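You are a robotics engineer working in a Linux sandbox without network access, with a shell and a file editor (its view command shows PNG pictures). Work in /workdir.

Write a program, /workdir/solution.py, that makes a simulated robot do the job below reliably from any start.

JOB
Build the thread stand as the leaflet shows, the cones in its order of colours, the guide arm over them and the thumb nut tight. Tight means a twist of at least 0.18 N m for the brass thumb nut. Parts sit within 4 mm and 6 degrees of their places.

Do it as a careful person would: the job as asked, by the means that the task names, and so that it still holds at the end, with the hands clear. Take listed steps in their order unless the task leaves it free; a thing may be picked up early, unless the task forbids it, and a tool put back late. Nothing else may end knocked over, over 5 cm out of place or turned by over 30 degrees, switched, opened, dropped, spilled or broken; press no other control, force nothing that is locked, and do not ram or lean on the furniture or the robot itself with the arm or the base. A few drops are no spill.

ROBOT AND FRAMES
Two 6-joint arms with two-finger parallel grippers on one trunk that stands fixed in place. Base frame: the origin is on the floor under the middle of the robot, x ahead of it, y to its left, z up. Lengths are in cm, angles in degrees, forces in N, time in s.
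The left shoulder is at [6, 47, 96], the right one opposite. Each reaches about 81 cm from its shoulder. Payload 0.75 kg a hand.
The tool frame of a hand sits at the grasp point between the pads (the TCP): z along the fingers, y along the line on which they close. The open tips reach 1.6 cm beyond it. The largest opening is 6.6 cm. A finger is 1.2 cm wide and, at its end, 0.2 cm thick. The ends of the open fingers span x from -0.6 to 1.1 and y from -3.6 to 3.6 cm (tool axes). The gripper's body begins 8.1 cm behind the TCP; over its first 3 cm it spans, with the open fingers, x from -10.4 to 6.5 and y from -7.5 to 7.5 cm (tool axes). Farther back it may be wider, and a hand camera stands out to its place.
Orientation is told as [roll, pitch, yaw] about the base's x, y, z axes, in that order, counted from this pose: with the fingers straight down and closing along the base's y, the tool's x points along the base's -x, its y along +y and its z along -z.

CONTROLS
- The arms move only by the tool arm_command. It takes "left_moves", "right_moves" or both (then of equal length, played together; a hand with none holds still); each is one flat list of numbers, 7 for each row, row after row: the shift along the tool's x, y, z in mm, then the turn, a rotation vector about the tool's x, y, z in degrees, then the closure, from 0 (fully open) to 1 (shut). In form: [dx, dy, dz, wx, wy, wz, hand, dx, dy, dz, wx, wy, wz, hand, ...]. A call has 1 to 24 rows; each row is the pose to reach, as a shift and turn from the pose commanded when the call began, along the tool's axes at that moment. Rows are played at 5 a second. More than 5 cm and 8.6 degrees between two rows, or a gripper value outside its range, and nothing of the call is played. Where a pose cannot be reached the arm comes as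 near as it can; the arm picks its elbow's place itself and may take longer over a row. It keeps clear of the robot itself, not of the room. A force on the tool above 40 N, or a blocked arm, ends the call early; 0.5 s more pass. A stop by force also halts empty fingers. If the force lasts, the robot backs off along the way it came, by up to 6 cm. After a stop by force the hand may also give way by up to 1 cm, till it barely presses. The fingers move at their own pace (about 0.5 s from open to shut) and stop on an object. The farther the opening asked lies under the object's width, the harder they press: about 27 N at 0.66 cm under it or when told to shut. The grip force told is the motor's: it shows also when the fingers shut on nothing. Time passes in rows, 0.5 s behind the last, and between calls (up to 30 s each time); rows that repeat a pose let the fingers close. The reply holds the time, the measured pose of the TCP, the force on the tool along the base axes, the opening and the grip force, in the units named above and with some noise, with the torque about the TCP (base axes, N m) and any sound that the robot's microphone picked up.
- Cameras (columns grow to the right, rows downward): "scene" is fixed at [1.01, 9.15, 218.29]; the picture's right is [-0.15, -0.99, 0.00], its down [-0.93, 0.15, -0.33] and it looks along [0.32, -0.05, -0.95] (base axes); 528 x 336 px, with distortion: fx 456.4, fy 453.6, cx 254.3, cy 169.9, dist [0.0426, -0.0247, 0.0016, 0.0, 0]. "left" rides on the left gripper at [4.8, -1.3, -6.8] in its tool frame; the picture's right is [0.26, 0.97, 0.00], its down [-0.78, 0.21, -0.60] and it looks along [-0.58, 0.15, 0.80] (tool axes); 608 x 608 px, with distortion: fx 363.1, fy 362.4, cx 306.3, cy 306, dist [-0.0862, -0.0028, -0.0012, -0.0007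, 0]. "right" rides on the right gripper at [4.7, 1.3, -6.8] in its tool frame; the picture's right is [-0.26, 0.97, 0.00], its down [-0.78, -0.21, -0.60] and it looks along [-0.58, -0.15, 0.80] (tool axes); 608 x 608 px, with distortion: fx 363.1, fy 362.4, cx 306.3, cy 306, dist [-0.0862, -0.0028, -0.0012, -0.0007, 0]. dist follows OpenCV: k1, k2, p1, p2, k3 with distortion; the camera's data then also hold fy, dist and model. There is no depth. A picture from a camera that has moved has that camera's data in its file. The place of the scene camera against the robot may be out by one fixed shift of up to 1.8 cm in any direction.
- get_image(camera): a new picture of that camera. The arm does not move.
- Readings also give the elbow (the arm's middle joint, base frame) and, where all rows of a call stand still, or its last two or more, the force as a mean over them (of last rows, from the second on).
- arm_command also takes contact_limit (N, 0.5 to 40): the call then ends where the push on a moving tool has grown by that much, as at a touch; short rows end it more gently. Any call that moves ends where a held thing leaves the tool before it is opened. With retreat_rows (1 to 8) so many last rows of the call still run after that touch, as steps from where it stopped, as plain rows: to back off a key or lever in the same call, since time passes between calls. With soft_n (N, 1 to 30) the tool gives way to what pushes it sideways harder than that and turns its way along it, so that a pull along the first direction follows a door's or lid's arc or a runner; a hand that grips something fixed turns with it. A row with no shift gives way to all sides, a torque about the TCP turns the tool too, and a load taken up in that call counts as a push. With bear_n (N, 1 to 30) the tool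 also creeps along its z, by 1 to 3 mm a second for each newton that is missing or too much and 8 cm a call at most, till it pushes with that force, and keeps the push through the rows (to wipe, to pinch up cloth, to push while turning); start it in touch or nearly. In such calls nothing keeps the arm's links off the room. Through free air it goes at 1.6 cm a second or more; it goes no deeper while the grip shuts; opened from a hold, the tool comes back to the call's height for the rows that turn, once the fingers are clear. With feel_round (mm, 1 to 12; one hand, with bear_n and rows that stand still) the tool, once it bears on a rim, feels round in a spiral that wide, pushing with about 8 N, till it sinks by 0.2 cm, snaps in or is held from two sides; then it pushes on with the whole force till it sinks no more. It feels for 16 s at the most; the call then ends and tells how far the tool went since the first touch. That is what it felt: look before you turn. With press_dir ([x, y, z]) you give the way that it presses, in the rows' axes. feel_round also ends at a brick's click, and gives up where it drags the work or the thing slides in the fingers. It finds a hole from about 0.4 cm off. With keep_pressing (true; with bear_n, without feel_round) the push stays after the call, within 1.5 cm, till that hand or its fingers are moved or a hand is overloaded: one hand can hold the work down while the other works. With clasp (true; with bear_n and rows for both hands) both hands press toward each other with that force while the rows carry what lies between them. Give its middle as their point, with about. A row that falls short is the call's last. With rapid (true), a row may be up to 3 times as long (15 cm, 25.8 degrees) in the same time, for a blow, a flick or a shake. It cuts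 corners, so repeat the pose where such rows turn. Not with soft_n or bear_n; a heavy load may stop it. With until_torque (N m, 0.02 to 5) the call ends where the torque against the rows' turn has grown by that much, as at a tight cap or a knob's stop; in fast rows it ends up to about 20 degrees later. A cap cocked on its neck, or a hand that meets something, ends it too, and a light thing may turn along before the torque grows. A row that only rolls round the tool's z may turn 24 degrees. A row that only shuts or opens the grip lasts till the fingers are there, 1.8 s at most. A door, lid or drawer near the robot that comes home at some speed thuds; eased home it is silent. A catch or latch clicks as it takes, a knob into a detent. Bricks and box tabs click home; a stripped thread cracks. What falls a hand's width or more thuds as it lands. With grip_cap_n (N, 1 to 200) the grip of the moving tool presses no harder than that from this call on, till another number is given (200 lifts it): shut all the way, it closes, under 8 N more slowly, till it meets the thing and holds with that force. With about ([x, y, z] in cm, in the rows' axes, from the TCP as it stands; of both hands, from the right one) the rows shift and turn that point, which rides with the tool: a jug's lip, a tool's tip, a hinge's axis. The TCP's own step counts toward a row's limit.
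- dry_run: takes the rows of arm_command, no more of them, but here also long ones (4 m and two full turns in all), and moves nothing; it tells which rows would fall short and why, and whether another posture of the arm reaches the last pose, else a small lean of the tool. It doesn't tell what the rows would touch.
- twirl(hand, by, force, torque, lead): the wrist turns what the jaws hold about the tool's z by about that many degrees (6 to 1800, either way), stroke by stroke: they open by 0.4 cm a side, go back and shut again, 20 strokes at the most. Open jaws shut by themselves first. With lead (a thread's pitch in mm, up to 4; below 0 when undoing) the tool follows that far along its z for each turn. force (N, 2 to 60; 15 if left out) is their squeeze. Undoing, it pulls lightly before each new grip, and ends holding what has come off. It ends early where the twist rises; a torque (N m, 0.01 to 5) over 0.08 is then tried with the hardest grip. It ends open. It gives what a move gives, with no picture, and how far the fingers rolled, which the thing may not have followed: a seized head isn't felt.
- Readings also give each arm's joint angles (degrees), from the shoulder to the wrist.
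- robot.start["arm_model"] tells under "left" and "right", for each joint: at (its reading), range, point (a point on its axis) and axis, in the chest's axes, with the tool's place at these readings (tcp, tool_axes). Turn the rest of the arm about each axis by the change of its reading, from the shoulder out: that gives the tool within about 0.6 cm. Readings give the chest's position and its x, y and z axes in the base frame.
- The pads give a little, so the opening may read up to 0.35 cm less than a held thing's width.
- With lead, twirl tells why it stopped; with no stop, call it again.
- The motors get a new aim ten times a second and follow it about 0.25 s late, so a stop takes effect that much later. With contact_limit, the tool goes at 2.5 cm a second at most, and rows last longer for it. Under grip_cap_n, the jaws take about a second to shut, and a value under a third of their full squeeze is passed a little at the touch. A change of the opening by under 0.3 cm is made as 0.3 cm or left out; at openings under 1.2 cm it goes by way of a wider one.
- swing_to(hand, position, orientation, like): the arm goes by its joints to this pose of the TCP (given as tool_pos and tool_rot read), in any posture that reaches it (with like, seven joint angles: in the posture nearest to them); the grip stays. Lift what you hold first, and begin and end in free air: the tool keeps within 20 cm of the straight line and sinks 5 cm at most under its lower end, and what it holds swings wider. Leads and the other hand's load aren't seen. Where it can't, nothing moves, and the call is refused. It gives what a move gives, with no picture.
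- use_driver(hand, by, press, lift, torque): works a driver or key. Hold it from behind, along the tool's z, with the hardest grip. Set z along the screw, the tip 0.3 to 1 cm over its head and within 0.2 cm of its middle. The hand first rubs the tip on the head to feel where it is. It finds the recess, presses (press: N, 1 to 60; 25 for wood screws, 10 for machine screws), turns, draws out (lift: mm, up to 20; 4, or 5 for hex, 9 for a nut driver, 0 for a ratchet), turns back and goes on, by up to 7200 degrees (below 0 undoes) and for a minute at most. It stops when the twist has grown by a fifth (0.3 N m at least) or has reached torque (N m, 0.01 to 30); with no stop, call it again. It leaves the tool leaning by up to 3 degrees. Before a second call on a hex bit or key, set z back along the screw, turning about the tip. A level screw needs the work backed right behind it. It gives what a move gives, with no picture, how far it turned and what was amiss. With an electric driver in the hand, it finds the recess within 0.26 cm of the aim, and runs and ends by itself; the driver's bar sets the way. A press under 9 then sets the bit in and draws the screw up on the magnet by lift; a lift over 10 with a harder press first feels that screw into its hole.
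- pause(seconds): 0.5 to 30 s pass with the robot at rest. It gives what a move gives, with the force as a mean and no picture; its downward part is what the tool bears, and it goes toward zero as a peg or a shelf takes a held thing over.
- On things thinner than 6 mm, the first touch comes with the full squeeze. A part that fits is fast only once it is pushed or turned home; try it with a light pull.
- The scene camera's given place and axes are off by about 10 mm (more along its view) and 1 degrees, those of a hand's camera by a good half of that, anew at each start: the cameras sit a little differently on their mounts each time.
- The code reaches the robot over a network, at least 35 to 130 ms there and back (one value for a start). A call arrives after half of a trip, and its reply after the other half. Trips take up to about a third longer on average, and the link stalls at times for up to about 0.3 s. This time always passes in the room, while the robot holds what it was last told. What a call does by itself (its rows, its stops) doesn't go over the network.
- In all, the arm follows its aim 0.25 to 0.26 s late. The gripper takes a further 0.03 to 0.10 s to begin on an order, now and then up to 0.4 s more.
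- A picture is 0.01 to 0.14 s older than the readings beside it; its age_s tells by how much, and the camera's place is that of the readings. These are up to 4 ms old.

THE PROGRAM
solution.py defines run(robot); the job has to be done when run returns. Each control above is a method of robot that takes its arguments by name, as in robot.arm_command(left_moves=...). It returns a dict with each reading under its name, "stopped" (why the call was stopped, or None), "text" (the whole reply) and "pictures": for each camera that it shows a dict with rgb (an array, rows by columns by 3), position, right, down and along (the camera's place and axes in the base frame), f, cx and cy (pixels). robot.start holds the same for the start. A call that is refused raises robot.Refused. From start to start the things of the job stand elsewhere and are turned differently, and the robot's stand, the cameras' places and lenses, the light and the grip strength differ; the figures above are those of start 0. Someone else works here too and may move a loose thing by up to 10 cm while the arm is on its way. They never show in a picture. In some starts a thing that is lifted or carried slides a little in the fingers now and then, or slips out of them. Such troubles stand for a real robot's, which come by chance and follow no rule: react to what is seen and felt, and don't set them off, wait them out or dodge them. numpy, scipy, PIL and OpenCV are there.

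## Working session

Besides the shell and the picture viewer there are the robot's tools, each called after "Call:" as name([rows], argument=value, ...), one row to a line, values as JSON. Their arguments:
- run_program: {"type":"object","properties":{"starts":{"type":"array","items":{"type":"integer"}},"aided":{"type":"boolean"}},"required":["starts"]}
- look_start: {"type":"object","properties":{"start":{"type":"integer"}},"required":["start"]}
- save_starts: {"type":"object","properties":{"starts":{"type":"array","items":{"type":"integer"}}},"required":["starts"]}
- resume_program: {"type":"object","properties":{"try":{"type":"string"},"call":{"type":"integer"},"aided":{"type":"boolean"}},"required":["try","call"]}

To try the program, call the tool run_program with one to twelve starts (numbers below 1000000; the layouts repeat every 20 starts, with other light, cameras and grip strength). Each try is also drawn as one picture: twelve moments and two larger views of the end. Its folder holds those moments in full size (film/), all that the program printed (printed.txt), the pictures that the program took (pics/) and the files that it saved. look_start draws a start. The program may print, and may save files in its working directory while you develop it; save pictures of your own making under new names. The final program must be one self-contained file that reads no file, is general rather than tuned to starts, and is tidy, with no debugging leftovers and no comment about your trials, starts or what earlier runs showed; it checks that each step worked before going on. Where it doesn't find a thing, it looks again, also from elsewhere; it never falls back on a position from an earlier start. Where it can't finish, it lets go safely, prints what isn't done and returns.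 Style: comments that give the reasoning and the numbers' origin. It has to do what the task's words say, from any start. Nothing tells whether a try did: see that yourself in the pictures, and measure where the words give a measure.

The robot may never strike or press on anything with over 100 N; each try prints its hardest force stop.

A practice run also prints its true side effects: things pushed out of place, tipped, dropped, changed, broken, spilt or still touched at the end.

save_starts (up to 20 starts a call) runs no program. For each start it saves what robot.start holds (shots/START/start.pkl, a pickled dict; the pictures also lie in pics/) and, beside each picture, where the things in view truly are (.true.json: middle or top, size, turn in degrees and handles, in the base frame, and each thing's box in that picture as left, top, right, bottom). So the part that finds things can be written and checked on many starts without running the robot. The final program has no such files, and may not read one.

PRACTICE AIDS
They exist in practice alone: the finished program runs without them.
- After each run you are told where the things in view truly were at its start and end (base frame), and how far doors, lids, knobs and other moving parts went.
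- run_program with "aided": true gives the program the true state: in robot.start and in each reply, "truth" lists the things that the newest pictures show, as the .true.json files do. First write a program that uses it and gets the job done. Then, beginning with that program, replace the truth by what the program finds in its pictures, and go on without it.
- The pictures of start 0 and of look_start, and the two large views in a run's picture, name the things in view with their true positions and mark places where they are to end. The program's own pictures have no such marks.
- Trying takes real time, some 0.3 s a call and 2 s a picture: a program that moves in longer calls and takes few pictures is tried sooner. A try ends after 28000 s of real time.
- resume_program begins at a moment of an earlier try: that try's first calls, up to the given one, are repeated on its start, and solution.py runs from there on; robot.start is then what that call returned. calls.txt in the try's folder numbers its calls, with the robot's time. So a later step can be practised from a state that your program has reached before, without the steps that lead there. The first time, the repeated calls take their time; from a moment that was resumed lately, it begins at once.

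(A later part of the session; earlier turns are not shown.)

```bash
cd /workdir; cat src/e_scene.py
```

```text
# ---------------------------------------------------------------------------------------------
# The scene: finding things, and keeping track of them from picture to picture
# ---------------------------------------------------------------------------------------------

CELL = 0.4  # cm; the maps of the bench cover what the arms can reach in front of the robot
GRID = np.stack(np.meshgrid(np.arange(18, 86, CELL), np.arange(-66, 60, CELL), indexing="ij"), -1)
# For each kind that is found by its colour: how many there are, and the height at which it is widest.
SOUGHT = {BASE: (1, 1.0), RACK: (1, 2.2), CONE: (3, 4.0), DISH: (3, 0.5), SLEEVE: (3, 1.6),
          GUIDE: (1, 0.8), NUT: (1, 0.9)}
# How far a fitted outline may be off because the model is simpler than the thing (cm, degrees).
ROUGHNESS = {LEAFLET: spread(0.06, 0.15), CONE: spread(0.05, 0.4), RACK: spread(0.04, 0.2)}
FINE = spread(0.015, 0.08)
IN_A_HOLE = spread(0.03, [0.6, 0.6, 1.5])  # 0.3 mm of play in a hole 3 cm deep
VIEWS = 2  # that have to agree on how a fallen part lies
FLAT = 10  # degrees; a part that leans less counts as standing


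def hue_of(tones):
    """Log colours without their brightness, as directions."""
    return unit(tones - tones.mean(-1, keepdims=True) + 1e-9)


def tumbling(kind, place, shift, turn):
    """The doubt of a part that may be shifted, and turned any way about its middle."""
    lever = carried(np.eye(6), -place[:3, :3] @ kind.shape.centre)
    return lever @ spread(shift, turn) @ lever.T


def close_by(kind):
    """The distance within which a camera shows how a part lies: the thumb nut is then 50 pixels wide."""
    return 17 + 2 * kind.shape.radius


def footprint(kind, yaw, grow=0.0):
    """The kind's solids from above as a mask on the grid's cells, with its origin in the middle."""
    half = int((np.linalg.norm(kind.shape.points[:, :2], axis=1).max() + 2.5) / CELL)
    cells = np.stack(np.meshgrid(*[np.arange(-half, half + 1) * CELL] * 2, indexing="ij"), -1) @ rz(yaw)[:2, :2]
    gaps = [np.linalg.norm(np.maximum(np.abs(cells - frame[:2, 3]) - size[:2], 0), axis=2) - size[3]
            for frame, size in kind.solids]
    return (np.min(gaps, 0) <= grow).astype(np.float32)


class Shot:
    """A picture with the arm that took it, and what it showed."""

    def __init__(self, arm, view):
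        self.arm, self.view, self.fits = arm, view, {}
        self.seen, self.missed = set(), set()

    @property
    def camera(self):
        return self.arm.tool @ self.arm.camera_seat()

    def pixels(self, points):
        return self.view.lens.project(apply(inv(self.camera), points))


class Scene:
    def __init__(self, belief, arms):
        self.belief, self.arms, self.things = belief, arms, []
        self.rng = np.random.default_rng(0)
        self.bench_colour, self.leaflet_hues = {}, None
        self.bare = np.zeros(GRID.shape[:2], bool)  # cells that have been seen as bare bench
        self.corner = GRID[0, -1]  # the bench's front left one
        heights = np.ix_([arm.slot.start + 8 for arm in arms], [arm.slot.start + 8 for arm in arms])
        belief.cov[heights] += BENCH_HEIGHT_DOUBT ** 2

    def all(self, kind):
        return [thing for thing in self.things if thing.kind is kind]

    def one(self, kind):
        return max(self.all(kind), key=lambda thing: thing.sightings, default=None)

    def count(self, kind):
        """How many things of a kind are accounted for."""
        return len(self.all(kind)) - len(self.strays(kind))

    def strays(self, kind):
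        """Loose things that were gone when last looked for, or that only one picture has shown."""
        return [thing for thing in self.all(kind)
                if (thing.misses or thing.sightings < 2) and not thing.seat and not thing.holder]

    def add(self, kind, place, doubt, link=None):
        self.things.append(Thing(self.belief, kind, place, doubt, link))
        return self.things[-1]

    def unknown_solids(self):
        """What isn't modelled is given a wide berth: the wall behind the leaflet, and the gear that lies
        beyond the rack's end, which is lower than 12 cm."""
        leaflet, rack, solids = self.one(LEAFLET), self.one(RACK), []
        if leaflet:
            solids.append(cuboid(21, 60, -150, 150, 0, 100, pose(None, leaflet.place[:3, 3])))
        if rack:
            solids.append(cuboid(5, 40, -80, -19, 0, 12, pose(None, rack.place[:3, 3])))
        return solids

    def riders(self, thing):
        return [other for other in self.things if other.seat and other.seat.parent is thing]

    def jostle(self, rod):
        """A rod that has been touched may lean by its play (0.8 degrees), and takes along what is on it."""
        link = self.belief.blank().T
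        for thing in [rod] + self.riders(rod):
            link[thing.slot] = carried(np.eye(6), thing.place[:3, 3] - apply(rod.place, 1.5 * UP))
            thing.loosen(spread(0.02, [0.5, 0.5, 1.0 * bool(thing.kind.symmetry)]) * (thing is not rod))
        self.belief.cov += link @ spread(0, [0.4, 0.4, 1.5 * bool(rod.kind.symmetry)]) @ link.T

    def bed(self, rod):
        """A rod that is home has its foot in the middle of its hole's floor."""
        seat = rod.seat
        relation = held_against(rod.frame, lambda: seat.parent.frame(seat.frame))
        information = np.diag([600.0] * 3 + [0.0] * 3)  # within 0.04 cm, the play; nothing is said of its lean
        self.belief.absorb(relation, pose(rod.place[:3, :3], seat.place[:3, 3]), information, np.zeros(6))

    def screens(self, shot, but=()):
        """All that can hide a thing. Margins cover what is rough in the hands' shapes and places."""
        screens = [(thing.kind.shape, thing.world, 0.03) for thing in self.things if thing not in but]
        for arm in self.arms:
            own = arm is shot.arm
            screens += [(shape, place, 0.08 if own else 0.35) for shape, place in arm.fingers(arm.tool)]
            screens += [] if own else [(HAND, arm.tool, 0.5)]
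        return screens

    def develop(self, arm, picture):
        """Make a shot of a picture: find the bench's colour in it, and mask the fingers."""
        arm.read_picture(picture)
        shot = Shot(arm, View(picture))
        view = shot.view
        ground = ring(GRID[::4, ::4].reshape(-1, 2), 0)
        ground = ground[(ground[:, 0] > 25) & (ground[:, 0] < 60) & (np.abs(ground[:, 1]) < 35)]
        ground = ground[view.inside(shot.pixels(ground))]
        ground = ground[~hidden_by(self.screens(shot), shot.camera[:3, 3], ground)]
        if len(ground) > 30:
            colours = pick(view.rgb, shot.pixels(ground)[None])[0]
            colours = colours[(colours.min(1) > 0.75 * colours.max(1)) & (colours.min(1) > 60)]
            if len(colours) > 30:
                self.bench_colour[arm] = np.median(colours, 0)
        view.bench_colour = self.bench_colour.get(arm, view.bench_colour)
        if arm.seatings < 3 and arm.width > 6:
            arm.seatings += self.seat_camera(shot)
            view.maps.clear()
        for shape, place in arm.fingers(arm.tool):
            for _, _, corners in shape.pieces:
                between = np.vstack([corners + s * (np.roll(corners, 4, 0) - corners) for s in (0, 0.25, 0.5)])
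                cv2.fillConvexPoly(view.free, cv2.convexHull(shot.pixels(apply(place, between)).astype(np.int32)), 0)
        view.free = cv2.erode(view.free, np.ones((7, 7)))
        return shot

    def fit(self, shot, frame, shape, paint, screens, roughness):
        """Fit a shape at `frame`; gives the fit and a function that takes it into the belief."""
        relation = held_against(frame, shot.arm.camera_frame)
        place, slope = relation()
        doubt = slope @ self.belief.cov @ slope.T + roughness
        fit = Fit(shot.view, shot.camera, shape, paint, place, doubt, screens, self.rng)

        def accept(worth=1.0):
            damping = worth * np.linalg.inv(np.eye(6) + fit.information @ roughness)
            self.belief.absorb(relation, fit.place, damping @ fit.information, damping @ fit.pull)

        return fit, accept

    def seat_camera(self, shot):
        """The open fingers, in the camera's own picture, tell how it sits on the hand."""
        shape = Shape()
        for tip, side in zip(FINGER_TIPS, (1, -1)):
            shape.loft(np.reshape(tip.pieces[0][2], (2, 4, 3)) + [0, side * shot.arm.width / 2, 0], skip=(0,))
        fit, accept = self.fit(shot, shot.arm.frame, shape, "black", [], spread(0.06, 0.4))
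        shot.fits["fingers"] = fit
        if fit.support > 0.6 and fit.contrast > 0.6:
            accept()
            return True
        return False

    def fit_thing(self, shot, thing, screens):
        return self.fit(shot, thing.frame, thing.kind.shape, thing.kind.paint, screens, ROUGHNESS.get(thing.kind, FINE))

    def grant_jump(self, shots, thing, jumps):
        """Grant the least of the `jumps`, each a doubt, with which the thing fits clearly better in some picture.
        Gives the pictures with the best fit first, or none if the thing has stayed put."""
        def fits(jump):
            thing.loosen(jump)
            found = [self.fit_thing(shot, thing, self.screens(shot, [thing]))[0] for shot in shots]
            thing.loosen(-jump)
            return found

        best, granted = fits(0), None
        for jump in jumps:
            if all(fit.support > 0.6 and fit.surprise < 3 for fit in best if fit.in_view):
                break
            wider = fits(jump)
            if any(new.support > 0.5 and (new.evidence() > 1.2 * old.evidence() + 1.5 or old.surprise > 4)
                   for old, new in zip(best, wider)):
                best, granted = wider, jump
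        if granted is None:
            return []
        thing.loosen(granted)
        return sorted(shots, key=lambda shot: -best[shots.index(shot)].support)

    def measure(self, shot, thing, strict=False, worth=1.0):
        """Look for a thing where it is expected. A thing that is new has to show more plainly."""
        kind = thing.kind
        screens = self.screens(shot, [thing] + [stray for stray in self.strays(kind) if strict and stray.misses])
        fit, accept = self.fit_thing(shot, thing, screens)
        shot.fits[thing] = fit
        if strict:
            faint = kind is LEAFLET or (thing.unsure and fit.support > 0.7)
            plain = fit.support > 0.55 and fit.contrast > (0.25 if faint else 0.45) and fit.share > 0.55
        else:
            # Shadow may take a thing's colour away, but in a narrow search edges seldom match by chance.
            vouched = fit.contrast > 0.4 or not kind.paint or fit.blur < (8 if thing.holder else 4)
            plain = fit.support > (0.4 if vouched else 0.5)
        if plain and (strict or thing.unsure) and kind not in (BASE, LEAFLET):
            plain = self.stands_free(thing, fit.place)
        # A wide search finds a few edges anywhere; it has to rest on a good part of the thing, or on a close view.
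        if plain and fit.surprise < 5 and (fit.blur < 8 or fit.share > 0.3 or fit.samples > 35):
            accept(worth)
            shot.seen.add(thing)
            thing.sightings, thing.misses = thing.sightings + 1, 0
            if kind is CONE:
                thread = apply(thing.world, np.outer(np.arange(2, 7.5, 0.5), UP))
                thing.hue = thing.hue + self.hue_at(shot, thread, screens)
            return True
        if fit.in_view and fit.share > 0.55:
            shot.missed.add(thing)
            thing.misses += 1
        return False

    def stands_free(self, thing, place):
        """No thing can be in another one or in the bench. A fallen one may touch them, and is placed less well."""
        others = Room(self, [other for other in self.things if other is thing or other.misses], surroundings=False)
        points = apply(place, np.vstack([thing.kind.shape.centre, thing.kind.shape.points[::3]]))
        gaps = np.minimum(others.distances(np.c_[points, np.zeros(len(points))]), points[:, 2] + 0.7)
        return gaps[0] > 0 and np.quantile(gaps, 0.1) > (-0.45 if thing.unsure else 0.05)

    def floor_under(self, point):
        """The height of the base's plate where a point is over it, else that of the bench."""
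        plate = Room(self, [thing for thing in self.things if thing.kind is not BASE], surroundings=False)
        return PLATE_TOP * (plate.distances(np.array([[*point[:2], PLATE_TOP / 2, 0]]))[0] < 0)

    def lowest(self, kind, place):
        """The lowest point of a part in its own frame, and how far that is above what it would lie on."""
        point = kind.shape.points[kind.heights(place).argmin()]
        return point, apply(place, point)[2] - self.floor_under(apply(place, point))

    @staticmethod
    def hue_at(shot, points, screens):
        """The sum of the hues at those of the points that are in plain view."""
        px = shot.pixels(points)
        plain = shot.view.inside(px) & ~hidden_by(screens, shot.camera[:3, 3], points)
        return plain @ hue_of(pick(shot.view.balanced(), px[None])[0])

    def track(self, shot):
        """Big fixed things go first: they pin the camera down, which narrows the search for the rest."""
        order = {BASE: 0, RACK: 1, LEAFLET: 3, SPINDLE: 4, MAST: 4}
        for thing in sorted(self.things, key=lambda thing: order.get(thing.kind, 2)):
            if thing.unsure and np.linalg.norm(thing.middle - shot.camera[:3, 3]) < close_by(thing.kind):
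                self.review(shot, thing)
            elif not thing.holder:
                self.measure(shot, thing)

    def likeliest(self, shot, kind, place, but):
        """The best fit of a fallen part near a place. A round one is tried 45 degrees apart in every way."""
        if kind.symmetry:
            axes = [place[:3, :3] @ rot([math.pi, 0, 0])]
        else:
            axes = [tipped(heading, lean) for lean in range(0, 181, 45)
                    for heading in range(0, 360, 45 if lean % 180 else 360)]
        places = [place] + [turned_about(place, kind.shape.centre, R) for R in axes]
        screens, shift = self.screens(shot, but), 0.5 + 0.15 * kind.shape.radius
        fits = [Fit(shot.view, shot.camera, kind.shape, kind.paint, place, tumbling(kind, place, shift, 12), screens,
                    self.rng) for place in places]
        # Among the part's own edges even a wrong attitude finds a support of 0.4, but it seldom rests on the bench.
        afloat = {fit: np.clip(abs(self.lowest(kind, fit.place)[1]), 0.4, 1.5) for fit in fits}
        return max(fits, key=lambda fit: fit.evidence(0.4) - 3 * afloat[fit])

    def review(self, shot, thing):
        """Take in a close view of a fallen part. If it shows the part to lie otherwise, the count begins anew.
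        A view from where the last one was taken would only repeat its errors, and doesn't count."""
        fit, ray = self.likeliest(shot, thing.kind, thing.place, [thing]), thing.middle - shot.camera[:3, 3]
        plain = fit.support > (0.45 if fit.contrast > 0.3 else 0.55) and fit.share > 0.55
        plain = plain and self.stands_free(thing, fit.place)
        if plain and (thing.unsure == VIEWS or angle(fit.place[:3, 2], thing.place[:3, 2]) > 20):
            thing.move_to(fit.place, None, tumbling(thing.kind, fit.place, 0.4, 6))
            thing.unsure = VIEWS
        if self.measure(shot, thing) and plain and (thing.unsure == VIEWS or angle(ray, thing.ray) > 18):
            thing.unsure, thing.ray = thing.unsure - 1, ray
            if not thing.unsure:
                self.ground(thing)

    def ground(self, thing):
        """A part that reaches down to the bench or the plate, as near as two views can tell, lies on it."""
        point, height = self.lowest(thing.kind, thing.place)
        if height < 0.4:
            flat = thing.lean < FLAT and not thing.kind.symmetry
            twist = np.r_[-height * UP, np.cross(thing.place[:3, 2], UP) * flat]
            information = np.diag([0, 0, 600, 1e5 * flat, 1e5 * flat, 0])  # within 0.04 cm and 0.2 degrees
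            self.belief.absorb(lambda: thing.frame(pose(None, point)), nudged(thing.place @ pose(None, point), twist),
                               information, np.zeros(6))

    def from_above(self, shot, height, image):
        """An image laid onto the level plane at a height, and where that plane is in plain view."""
        px = shot.pixels(np.dstack([GRID, np.full(GRID.shape[:2], height)]))
        return pick(image, px), pick(shot.view.free, px) * shot.view.inside(px)

    def guesses(self, shot, kind, fallen):
        """Poses at which a patch of the kind's colour has about its footprint (scoring up to 1), the best first.
        A fallen part has another footprint, and may lie on the base."""
        height = SOUGHT[kind][1]
        paint, clear = self.from_above(shot, height, shot.view.paint(kind.paint))
        cells = np.argwhere(clear * paint > 0.2)
        known = [(thing.kind.shape, thing.world, 0.3) for thing in self.things
                 if (thing.seat or thing.holder or not thing.misses) and not (fallen and thing.kind is BASE)]
        taken = cells[hidden_by(known, shot.camera[:3, 3], ring(GRID[tuple(cells.T)], height))]
        clear[tuple(taken.T)] = 0
        evidence = (2 * paint - 1) * clear
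        yaws = np.arange(0, kind.symmetry or 1, 6)
        scores = []
        for yaw in yaws:
            inner = footprint(kind, yaw, -0.3 * (not kind.symmetry))
            outer = footprint(kind, yaw, 2.2) - footprint(kind, yaw, 0.9)
            template = 0.6 * inner / inner.sum() - 0.4 * outer / outer.sum()
            scores.append(cv2.filter2D(evidence, -1, template, borderType=cv2.BORDER_CONSTANT))
        scores, found = np.array(scores), []
        while len(found) < SOUGHT[kind][0] + 3 and scores.max() > (0.2 if fallen else 0.4):
            k, i, j = np.unravel_index(scores.argmax(), scores.shape)
            found.append(pose(rz(yaws[k]), [*GRID[i, j], 0]))
            near = np.linalg.norm(GRID - GRID[i, j], axis=2) < max(kind.shape.radius * 0.8, 2)
            scores[np.abs(wrapped(yaws - yaws[k])) < 40] *= ~near
        return found

    def discover(self, shot, kind):
        """Add the things of a kind that this picture shows and that aren't known yet."""
        fallen = [stray for stray in self.strays(kind) if stray.unsure]
        for guess in self.guesses(shot, kind, fallen):
            if len(self.all(kind)) == SOUGHT[kind][0] and not set(self.strays(kind)) - shot.seen:
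                break
            camera, slope = shot.arm.camera_frame()
            ray = guess[:3, 3] - camera[:3, 3]
            if set(fallen) - shot.seen:
                # With any attitude to choose from, something fits anywhere if it shows small enough.
                if self.inland(guess[:3, 3]) > -1 and np.linalg.norm(ray) < 3 * close_by(kind):
                    guess[:3, 3] += ray / ray[2] * self.floor_under(guess[:3, 3] + ray / ray[2] * PLATE_TOP)
                    fit = self.likeliest(shot, kind, guess, fallen)
                    if fit.support > 0.5 and fit.evidence(0.4) > 3:
                        self.try_out(shot, kind, fit.place, tumbling(kind, fit.place, 0.4, 6), unsure=VIEWS)
                continue
            # The guess was made through this camera, so it shares the camera's errors.
            link = carried(slope, ray)
            link[:2] -= np.outer(ray[:2] / ray[2], link[2])
            link[2:5] = 0
            link[5] *= bool(kind.symmetry)
            reach = 0.4 + 0.2 * kind.shape.radius
            self.try_out(shot, kind, guess, spread([reach, reach, 0.01], [0.1, 0.1, 5 * bool(kind.symmetry)]), link)

    def try_out(self, shot, kind, place, doubt, link=None, unsure=0):
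        """Test a guess. If all of its kind are known already, it is the nearest one that went missing."""
        trial = self.add(kind, place, doubt, link)
        trial.unsure = unsure
        found = self.measure(shot, trial, strict=True)
        if found and len(self.all(kind)) <= SOUGHT.get(kind, (1,))[0]:
            return
        self.things.remove(trial)
        shot.missed.discard(trial)
        shot.seen.discard(trial)
        if found:
            thing = min((stray for stray in self.strays(kind) if stray not in shot.seen),
                        key=lambda stray: (not stray.misses, np.linalg.norm(stray.place[:3, 3] - trial.place[:3, 3])))
            turn = wrapped(bearing(thing.place[:3, 0]) - bearing(trial.place[:3, 0]))
            thing.move_to(*trial.frame(pose(rz(turn - wrapped(turn, kind.symmetry or 360)))), np.zeros((6, 6)))
            thing.hue, thing.unsure, shot.fits[thing] = trial.hue, unsure, shot.fits[trial]
            shot.seen.add(thing)
            shot.missed.discard(thing)
            for rider in self.riders(thing):
                rider.move_to(*rider.seat.linked(), IN_A_HOLE)
        self.belief.drop_last()

    def map_bench(self, shot):
        """Note where the picture shows bare bench: grey, and neither much lighter nor darker than the rest.
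        A ray that is flatter than 35 degrees may as well pass the bench and end on a grey wall."""
        tone, clear = self.from_above(shot, 0.0, shot.view.balanced())
        steep = np.linalg.norm(GRID - shot.camera[:2, 3], axis=2) < 1.4 * shot.camera[2, 3]
        grey = (np.ptp(tone, axis=2) < 0.09) & (tone.mean(2) > -0.35) & (tone.mean(2) < 0.12)
        self.bare |= (clear > 0.9) & steep & grey
        front = np.argmax(self.bare[:, np.abs(GRID[0, :, 1]) < 30].mean(1) > 0.5)
        end = np.argmax(self.bare[front:front + 30, ::-1].mean(0) > 0.5)
        self.corner = GRID[front, -1 - end]

    def inland(self, points):
        """How far points are inside the bench's front edge and left end. To the right it runs on out of reach."""
        return ((points[..., :2] - self.corner) * [1, -1]).min(-1)

    def take_in(self, shot):
        """All that is done with any picture: track what is known, and look for what is missing."""
        self.track(shot)
        for kind, (count, _) in SOUGHT.items():
            if (kind is BASE or self.all(BASE)) and self.count(kind) < count:
                self.discover(shot, kind)
            if kind is BASE and self.all(BASE) and not self.all(LEAFLET):
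                # The leaflet stands behind the base, facing the robot.
                place, link = self.one(BASE).frame(pose(None, [11, 0, 0]))
                self.try_out(shot, LEAFLET, place, spread([2.5, 6, 0.01], [0.1, 0.1, 2.5]), link)
        if self.all(BASE):
            self.map_bench(shot)
        if self.leaflet_hues is None and self.one(LEAFLET) in shot.seen:
            self.read_leaflet(shot)

    def read_leaflet(self, shot):
        """The cones are the three big patches of colour in the drawing of the finished stand, lower left."""
        left, up = np.meshgrid(np.arange(18, 3, -0.1), np.arange(8, 1.5, -0.1))
        leaflet = self.one(LEAFLET)
        points = apply(leaflet.place @ LEAFLET_FACE, np.dstack([0 * left, left, up]))
        px = shot.pixels(points)
        if not (shot.view.inside(px).all() and pick(shot.view.free, px).min() > 0.5) or hidden_by(
                self.screens(shot, [leaflet]), shot.camera[:3, 3], points[::8, ::8].reshape(-1, 3)).any():
            return
        tone = pick(shot.view.balanced(), px)
        tone -= np.median(tone, (0, 1))  # the paper's own tint
        mask = cv2.erode((np.ptp(tone, axis=2) > 0.45).astype(np.uint8), np.ones((3, 3)))
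        _, labels, stats, middles = cv2.connectedComponentsWithStats(mask)
        areas = np.r_[stats[1:, cv2.CC_STAT_AREA], 0, 0, 0, 0]
        largest = np.argsort(-areas)[:4]
        if areas[largest[2]] > max(100, 2 * areas[largest[3]]):  # 1 square cm; a drawn cone has about 3
            patches = sorted(largest[:3] + 1, key=lambda label: middles[label, 0])
            self.leaflet_hues = [unit(hue_of(tone[labels == label]).sum(0)) for label in patches]
```

```bash
cd /workdir; cat src/f_arm.py src/g_room.py
```

```text
# ---------------------------------------------------------------------------------------------
# Moving an arm. The joints are soft and stick, so commands are worked out joint by joint.
# ---------------------------------------------------------------------------------------------

class Trouble(Exception):
    """A step didn't go as planned; whoever catches it looks again and starts that step anew."""


class Slipped(Trouble):
    """The part is no longer in the hand."""


class Stuck(Trouble):
    """No way on is in sight, and only a fresh look can change that."""


class Refusal(Trouble):
    """The robot wouldn't take a call, and nothing has moved."""


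OPEN = 6.6  # the largest opening


class Arm(ArmModel):
    def __init__(self, job, side):
        super().__init__(job.belief, job.robot.start, side)
        self.job = job
        self.load, self.load_width = None, 0.0  # the part in hand, and the opening at which it was gripped
        self.grip, self.source = None, None  # how that part was taken, and from which seat
        self.views = 0  # how often the hand's camera has seen that part sit as it does
        self.failures = []  # the joint angles at which it has tried in vain to take a part
        self.bias = np.zeros((2, 6))  # what this arm's friction adds to band(), going down and going up
        self.way = np.zeros(6)  # the direction in which each joint last moved
        self.command, self.synced, self.closure = self.q + self.band(self.q, self.way), False, 0.0

    def band(self, q, way):
        """How far the command has to lead each joint (degrees) to move it `way`: gravity's sag and friction,
        as fitted to the readings of free moves. The shoulder's band alone is over 2 cm wide at the tool."""
        lever = self.kin.levers(q)
        sag = np.array([0, -0.07, -0.12, 0, -0.05, 0]) - np.array([0, 1.19, 0.36, 5.5, 2.5, 0]) * lever
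        friction = np.array([0.15, 0.55 + 0.58 * abs(lever[1]), 0.42, 0.22, 0.25, 0.25])
        return sag + way * friction + self.bias[(way > 0).astype(int), np.arange(6)] * np.abs(way)

    def learn(self, before, free):
        """After a free move, what the joints that moved lag their command by is their band. That doesn't hold
        for a straight wrist or a stretched arm, which the robot may set otherwise than was meant."""
        moved = (np.abs(self.q - before) > 0.15) & (np.sign(self.q - before) == self.way)
        miss = np.where(moved, self.command - self.q - self.band(self.q, self.way), 0)
        if not self.synced:
            self.command = self.command - miss
        elif free and abs(self.q[4]) > 8 and self.q[2] > 33 and np.abs(miss).max() < 1:
            self.bias[(self.way > 0).astype(int), np.arange(6)] += 0.4 * miss

    def steps(self, start, end, shift, turn):
        """Joint commands from one to another, so close that the tool goes at most so far (cm, degrees) between them."""
        twist = twist_between(self.kin.forward(start), self.kin.forward(end))
        count = max(np.linalg.norm(twist[:3]) / shift, np.linalg.norm(twist[3:]) / (turn * DEG),
                    np.abs(end - start).max() / (2.5 * turn))
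        return list(np.linspace(start, end, math.floor(count) + 2)[1:])

    def play(self, commands):
        """Run through joint commands, a row each (more where one would be too long), and give the reply."""
        commands = [step for a, b in zip([self.command] + commands, commands) for step in self.steps(a, b, 4.2, 7.8)]
        for first in range(0, len(commands), 24):
            start, rows = self.kin.forward(self.command), []
            for command in commands[first:first + 24]:
                step = inv(start) @ self.kin.forward(command)
                rows += [*step[:3, 3] * 10, *rotvec(step[:3, :3]) / DEG, self.closure]
            reply = self.job.call("arm_command", **{self.side + "_moves": [float(v) for v in rows]})
            self.command = command
            if reply["stopped"]:
                self.stopped(reply)
        return reply

    def stopped(self, reply):
        """A call that ends early leaves the command near where the tool is; the next swing sets it anew."""
        self.command, self.synced = self.q + self.band(self.q, self.way), False
        self.check_grip()
        raise Trouble(f"the {self.side} arm was stopped: {reply['stopped']}")

    @property
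    def has_lost_load(self):
        return self.load and self.width < self.load_width - min(0.6 * self.load_width, 0.8)

    def check_grip(self):
        if self.has_lost_load:
            raise Slipped(f"the {self.load.kind.name} slipped out of the {self.side} hand")

    def joints_along(self, A, B, like, splits=2):
        """The joints at pose B, led up to by those on the way from A where a joint has far to go."""
        q = self.joints_for(B, like)
        if q is not None and np.abs(q - like).max() < 14:
            return [q]
        if q is None or not splits:
            raise Trouble(f"the {self.side} arm can't follow the path")
        half = nudged(A, twist_between(A, B) / 2)
        first = self.joints_along(A, half, like, splits - 1)
        return first + self.joints_along(half, B, first[-1], splits - 1)

    def follow(self, poses, free=True):
        """Lead the tool through true poses, one a row. A joint that has to turn round first gets a row in
        which only its command crosses the band, so that all joints start together and the path is straight."""
        before, path = self.q, [self.q]
        for A, B in zip([self.tool] + poses, poses):
            path += self.joints_along(A, B, path[-1])
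        path, commands, command, way = np.array(path), [], self.command.copy(), self.way.copy()
        anchor = path[0].copy()  # where each joint is held by friction
        for k in range(1, len(path)):
            ahead = path[min(k + 2, len(path) - 1)] - anchor
            moving = np.abs(ahead) > 0.025
            turned = moving & (np.sign(ahead) != way)
            way = np.where(moving, np.sign(ahead), way)
            if turned[1]:
                commands.append(np.where(moving, anchor + self.band(anchor, 0.9 * way), command))
            command = np.where(moving, path[k] + self.band(path[k], way), command)
            anchor = np.where(moving, way * np.maximum(way * path[k], way * anchor), anchor)
            commands.append(command)
        self.way = way
        reply = self.play(commands + commands[-1:])
        self.learn(before, free)
        return reply

    def line(self, goal, speed=8.0, free=True):
        """Go straight to a true pose at `speed` cm a second."""
        start = self.tool
        twist = twist_between(start, goal)
        rows = math.ceil(max(np.linalg.norm(twist[:3]) / (speed / 5), np.linalg.norm(twist[3:]) / (4 * DEG), 1))
        return self.follow([nudged(start, twist * k / rows) for k in range(1, rows + 1)], free)

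    def rise(self, height, speed=5.0, free=False):
        """Go straight up. An arm that is too stretched for it tips the hand, which brings the wrist nearer."""
        for tip in (0, 2, 5, 9, 14):
            goal = raised(self.tool @ pose(None, PAD) @ pose(rot([0, -tip * DEG, 0])) @ pose(None, -PAD), height)
            if allowed(self, self.joints_for(goal)):
                return self.line(goal, speed, free=free)

    def miss(self, goal, point=(0, 0, 0)):
        """The twist that still parts the tool from a goal, told at a point of the tool's frame."""
        at = pose(None, point)
        return twist_between(self.tool @ at, goal @ at)

    def sparing(self, goal, point):
        """The goal or, where the shoulder would have to turn round for a small step, the nearest pose without it.
        Crossing the shoulder's band shakes the other joints, and the wrist can put the point in place as well."""
        weights = np.array([1, 1, 0.4, 5, 5, 5])  # a degree of lean counts like 0.09 cm
        slope, miss = carried(self.kin.jacobian(self.q), self.tool[:3, :3] @ point), self.miss(goal, point)
        if not -0.6 < np.linalg.solve(slope, miss)[1] * self.way[1] < 0:
            return goal
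        slope[:, 1] = 0
        step = np.linalg.lstsq(slope * weights[:, None], miss * weights, rcond=None)[0]
        return self.true_pose(self.q + step) if np.linalg.norm((miss - slope @ step) * weights) < 0.08 else goal

    def settle(self, goal, within=0.1, point=(0, 0, 0), speed=8.0, tries=4):
        """Go to a pose, and correct by the readings. Height counts less: it is the loosest and matters least.
        Where a correction gains little, friction is higher than reckoned, and the next one aims beyond the goal."""
        aim, last = goal, np.inf
        for _ in range(tries):
            self.line(self.sparing(aim, point), speed)
            miss = np.linalg.norm(self.miss(goal, point) * [1, 1, 0.4, 8, 8, 8])
            if miss < within:
                return
            if 0.7 * last < miss < 0.6:
                aim = nudged(aim, 0.7 * self.miss(goal))
            last = miss

    def swing_command(self, q, start):
        way = np.where(np.abs(q - start) > 0.05, np.sign(q - start), self.way)
        return q + self.band(q, way), way

    def swing(self, q, splits=3):
        """Go by the joints. A swing that the robot refuses as a whole is asked for in halves."""
        before = self.q
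        command, way = self.swing_command(q, before)
        if self.synced and min(before[2], q[2]) < 42 and min(before[4], q[4]) > 10:
            # A stretched arm reads its own friction and inertia as a great force, so it goes slowly, in rows.
            self.way = way
            self.play(self.steps(self.command, command, 2.4, 6) + [command])
            return self.learn(before, False)
        T = self.kin.forward(command)
        try:
            reply = self.job.call("swing_to", hand=self.side, position=T[:3, 3].tolist(),
                                  orientation=to_rpy(T[:3, :3]).tolist(), like=np.insert(command, 2, 0).tolist())
        except Refusal:
            if not splits:
                raise
            self.swing((before + q) / 2, splits - 1)
            return self.swing(q, splits - 1)
        self.command, self.way, self.synced = command, way, True
        if reply["stopped"]:
            self.stopped(reply)
        self.learn(before, False)

    @property
    def opening(self):
        return OPEN * (1 - self.closure)

    def set_opening(self, width):
        """The fingers take 0.5 s for their whole way and may start 0.5 s late: three rows and the call's tail."""
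        closure = float(np.clip(1 - width / OPEN, 0, 1))
        if abs(closure - self.closure) > 0.01:
            self.closure = closure
            self.play([self.command] * 3)


# ---------------------------------------------------------------------------------------------
# Clearance: the arm as balls (x, y, z, radius), everything else as upright rounded boxes
# ---------------------------------------------------------------------------------------------

def block_balls(x0, x1, y0, y1, z0, z1):
    low, high = np.array([x0, y0, z0]), np.array([x1, y1, z1])
    inset = (high - low).min() / 2
    rows = [np.linspace(a + inset, b - inset, math.ceil((b - a - 2 * inset) / inset - 1e-6) + 1)
            for a, b in zip(low, high)]
    return [(*centre, 1.2 * inset) for centre in itertools.product(*rows)]


def finger_balls():
    """Rows of balls across the finger, which tapers to an edge 1 cm wide and 0.17 cm thick."""
    balls, sides = [], ([-1.9, -2.7, -0.16], [1.9, 2.7, 0.83], [0.3, 0.4, 0], [2.8, 3.1, 0.17])
    for z in (1.5, 1.05, 0.5, -0.15, -0.9, -1.8, -2.8, -4.0, -5.3, -6.8):
        x0, x1, y0, y1 = (np.interp(z, [-8.1, -5.5, 1.65], side) for side in sides)
        r = (y1 - y0) / 2
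        balls += [(x, y0 + r, z, r + 0.03) for x in np.linspace(x0 + 0.8 * r, x1 - 0.8 * r, 4)]
    return np.array(balls)


FINGER_BALLS = finger_balls()
BODY_BALLS = np.array([ball for block in HAND_BLOCKS for ball in block_balls(*block)])
LINK_RADIUS = 4.2  # of the arm's links with their motors
FAR = 100.0  # the gap to what isn't there


def hand_balls(tool, width):
    """The balls of the fingers, then those of the hand's body."""
    finger = FINGER_BALLS + [0, width / 2, 0, 0]
    balls = np.vstack([finger, finger * [1, -1, 1, 1], BODY_BALLS])
    return np.c_[apply(tool, balls[:, :3]), balls[:, 3]]


def link_balls(arm, q):
    """The tool's pose, and the balls of the forearm and the upper arm's far half."""
    tool, points, _ = arm.kin.chain(q + arm.errors[arm.ZEROS])
    shoulder, elbow, wrist = apply(arm.mount(), points[[1, 2, 4]])
    centres = np.vstack([np.linspace(wrist, elbow, 7), np.linspace(elbow, shoulder, 7)[1:4]])
    return arm.mount() @ tool, np.c_[centres, np.full(len(centres), LINK_RADIUS)]


def outline_balls(kind, place):
    points = kind.shape.points[::max(len(kind.shape.points) // 150, 1)]
    return np.c_[apply(place, points), np.full(len(points), 0.2)]


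def load_balls(arm, tool):
    return outline_balls(arm.load.kind, tool @ arm.load.place) if arm.load else np.zeros((0, 4))


def arm_balls(arm, q, width):
    """A coarse stand-in for a whole arm with its load, for the other one to keep clear of."""
    tool, links = link_balls(arm, q)
    fingers, body = np.split(hand_balls(tool, width), [2 * len(FINGER_BALLS)])
    return np.vstack([fingers[3::4], body, links, load_balls(arm, tool)[::4]])


class Room:
    """What an arm has to keep clear of. Gaps are given less the margin that each sort of neighbour needs."""
    TRUNK = cuboid(-25, 12, -62, 62, -BENCH_HEIGHT, 14)  # the robot's own stand, below the shoulders

    def __init__(self, scene, but=(), balls=None, to_come=(), surroundings=True):
        placed = [(thing.kind, thing.place) for thing in scene.things if thing not in but and not thing.holder]
        solids = [(place @ frame, size) for kind, place in [*placed, *to_come] for frame, size in kind.solids]
        solids += scene.unknown_solids() * surroundings + [self.TRUNK]
        back = np.array([inv(frame) for frame, _ in solids])
        self.turn, self.shift = back[:, :3, :3].reshape(-1, 3), back[:, :3, 3]
        self.size, self.balls, self.inland = np.array([size for _, size in solids], float), balls, scene.inland

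    def distances(self, balls):
        """From each ball to the nearest solid."""
        local = np.abs((balls[:, :3] @ self.turn.T).reshape(len(balls), -1, 3) + self.shift) - self.size[:, :3]
        x, y, z = local[..., 0], local[..., 1], local[..., 2]
        side = np.hypot(np.maximum(x, 0), np.maximum(y, 0)) + np.minimum(np.maximum(x, y), 0) - self.size[:, 3]
        to_solids = np.hypot(np.maximum(side, 0), np.maximum(z, 0)) + np.minimum(np.maximum(side, z), 0)
        return to_solids.min(1) - balls[:, 3]

    def gaps(self, arm, q, width, loaded=False, tips_low=False):
        """The least room left round the arm: toward the things, and toward the other arm."""
        tool, links = link_balls(arm, q)
        balls = np.vstack([hand_balls(tool, width), links] + [load_balls(arm, tool)] * loaded)
        floor = balls[:, 2] - balls[:, 3]
        body = slice(2 * len(FINGER_BALLS), 2 * len(FINGER_BALLS) + len(BODY_BALLS) + len(links))
        gaps = np.minimum(self.distances(balls), np.inf if tips_low else floor)
        # The body is known less well than the fingers, and swings wider for the same error.
        gaps[body] = np.minimum(gaps[body], floor[body]) - 0.4
        if self.balls is None:
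            return np.array([gaps.min(), FAR])
        mine = np.vstack([balls[3:body.start:4], balls[body], balls[body.stop::4]])
        between = np.linalg.norm(mine[:, None, :3] - self.balls[:, :3], axis=2) - mine[:, 3:] - self.balls[:, 3]
        return np.array([gaps.min(), between.min() - 3])  # 3 cm keep the robot's own guard from stepping in

    def gap(self, arm, q, width, **options):
        return self.gaps(arm, q, width, **options).min()


def allowed(arm, q):
    """Inside the joints' ranges with room for the bands, and not so stretched that the elbow loses its say."""
    return q is not None and q[2] > 17 and (q > arm.kin.range[:, 0] + 4).all() and (q < arm.kin.range[:, 1] - 4).all()


def route(arm, goal, room, rng):
    """Joint waypoints to `goal` with 2 cm to spare (less only near tight ends), or None."""
    start = arm.q

    def gaps(q):
        return room.gaps(arm, q, arm.width, loaded=True)

    def corners(q):
        tool = arm.true_pose(q)
        return np.vstack([tool[:3, 3], load_balls(arm, tool)[::10, :3]])

    ends = [(corners(q), gaps(q)) for q in (start, goal)]
    if ends[1][1].min() < -0.3:
        return None

    def clear(a, b):
        first = arm.command if a is start else a + arm.band(a, np.sign(a - start))
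        last, way = arm.swing_command(b, a)
        steps = math.ceil(np.abs((b - a) * [1, 1, 0.8, 0.3, 0.35, 0.3]).max() / 1.5) + 1
        for s in sorted(np.arange(1, steps) / steps, key=lambda s: abs(s - 0.5)):
            # Friction holds a joint until its command has crossed the band.
            q = first + s * (last - first) - (last - b)
            q = np.where((q - a) * way > 0, q, a)
            needed = [tight - 0.25 * np.abs(tight) + 0.25 * np.linalg.norm(corners(q) - end, axis=1).max() - 0.05
                      for end, tight in ends]
            if (gaps(q) < np.minimum(np.minimum(*needed), 2.0)).any():
                return False
        return True

    def lifted(q, height, back=0.0):
        """The same hand higher up and drawn back toward the shoulder, the farther where the reach asks for it."""
        T = arm.true_pose(q)
        outward = unit((T[:3, 3] - arm.kin.shoulder) * [1, 1, 0])
        for more in (0, 4, 8, 14):
            via = arm.joints_for(pose(T[:3, :3], T[:3, 3] + UP * height - (back + more) * outward), q)
            if allowed(arm, via):
                return via
        return q

    def over(share, height):
        """The hand at a height over the straight line, a share of the way along it."""
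        q = start + share * (goal - start)
        return arm.joints_for(pose(arm.true_pose(q)[:3, :3], [*(here + share * (there - here))[:2], height]), q)

    def exposure(vias):
        """The length of the hand's way. It counts more where a part that slips would fall far, or off the bench."""
        path = [start] + vias + [goal]
        spots = np.array([arm.true_pose(q)[:3, 3] for a, b in zip(path, path[1:]) for q in np.linspace(a, b, 5)])
        risk = 1 + spots[:, 2] / 20 + np.maximum(5 + spots[:, 2] / 2 - room.inland(spots), 0) / 3
        return np.linalg.norm(np.diff(spots, axis=0), axis=1) @ (risk[1:] + risk[:-1]) / 2 + 5 * len(vias)

    here, there = (arm.true_pose(q)[:3, 3] for q in (start, goal))
    options = [[]] + [[lifted((start + goal) / 2, h)] for h in (5, 10, 16)]
    for a, b in sorted(itertools.product((0, 4, 9, 16, 24), repeat=2), key=sum)[1:]:
        options.append([lifted(q, h) for q, h in ((start, a), (goal, b)) if h])
    options += [[lifted(start, h, back)] for h in (0, 5) for back in (6, 14)]
    for _ in range(80):
        middle = (start + goal) / 2 + rng.normal([0, -15, 5, 0, 0, 0], [18, 12, 18, 10, 15, 10])
        if allowed(arm, middle):
            leaving, arriving = (lifted(q, rng.uniform(1, 14), max(rng.uniform(-10, 12), 0)) for q in (start, goal))
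            options.append([leaving, middle, arriving])
    if arm.load:  # it may also stay low for a part of the way, and rise only where it has to
        for share, more in itertools.product((0.1, 0.2, 0.3, 0.45, 0.6, 0.8), (0, 2, 5, 10)):
            top = max(here[2], there[2]) + more
            low, high, on = over(share, here[2]), over(share, top), over((1 + share) / 2, top)
            options += [vias for vias in ([high], [low, high], [high, on], [low, high, on])
                        if all(allowed(arm, via) for via in vias)]
        options.sort(key=exposure)
    for vias in options:
        path = [start] + vias + [goal]
        if all(gaps(via).min() > 0.5 for via in vias) and all(clear(a, b) for a, b in zip(path, path[1:])):
            return path[1:]
    return None
```

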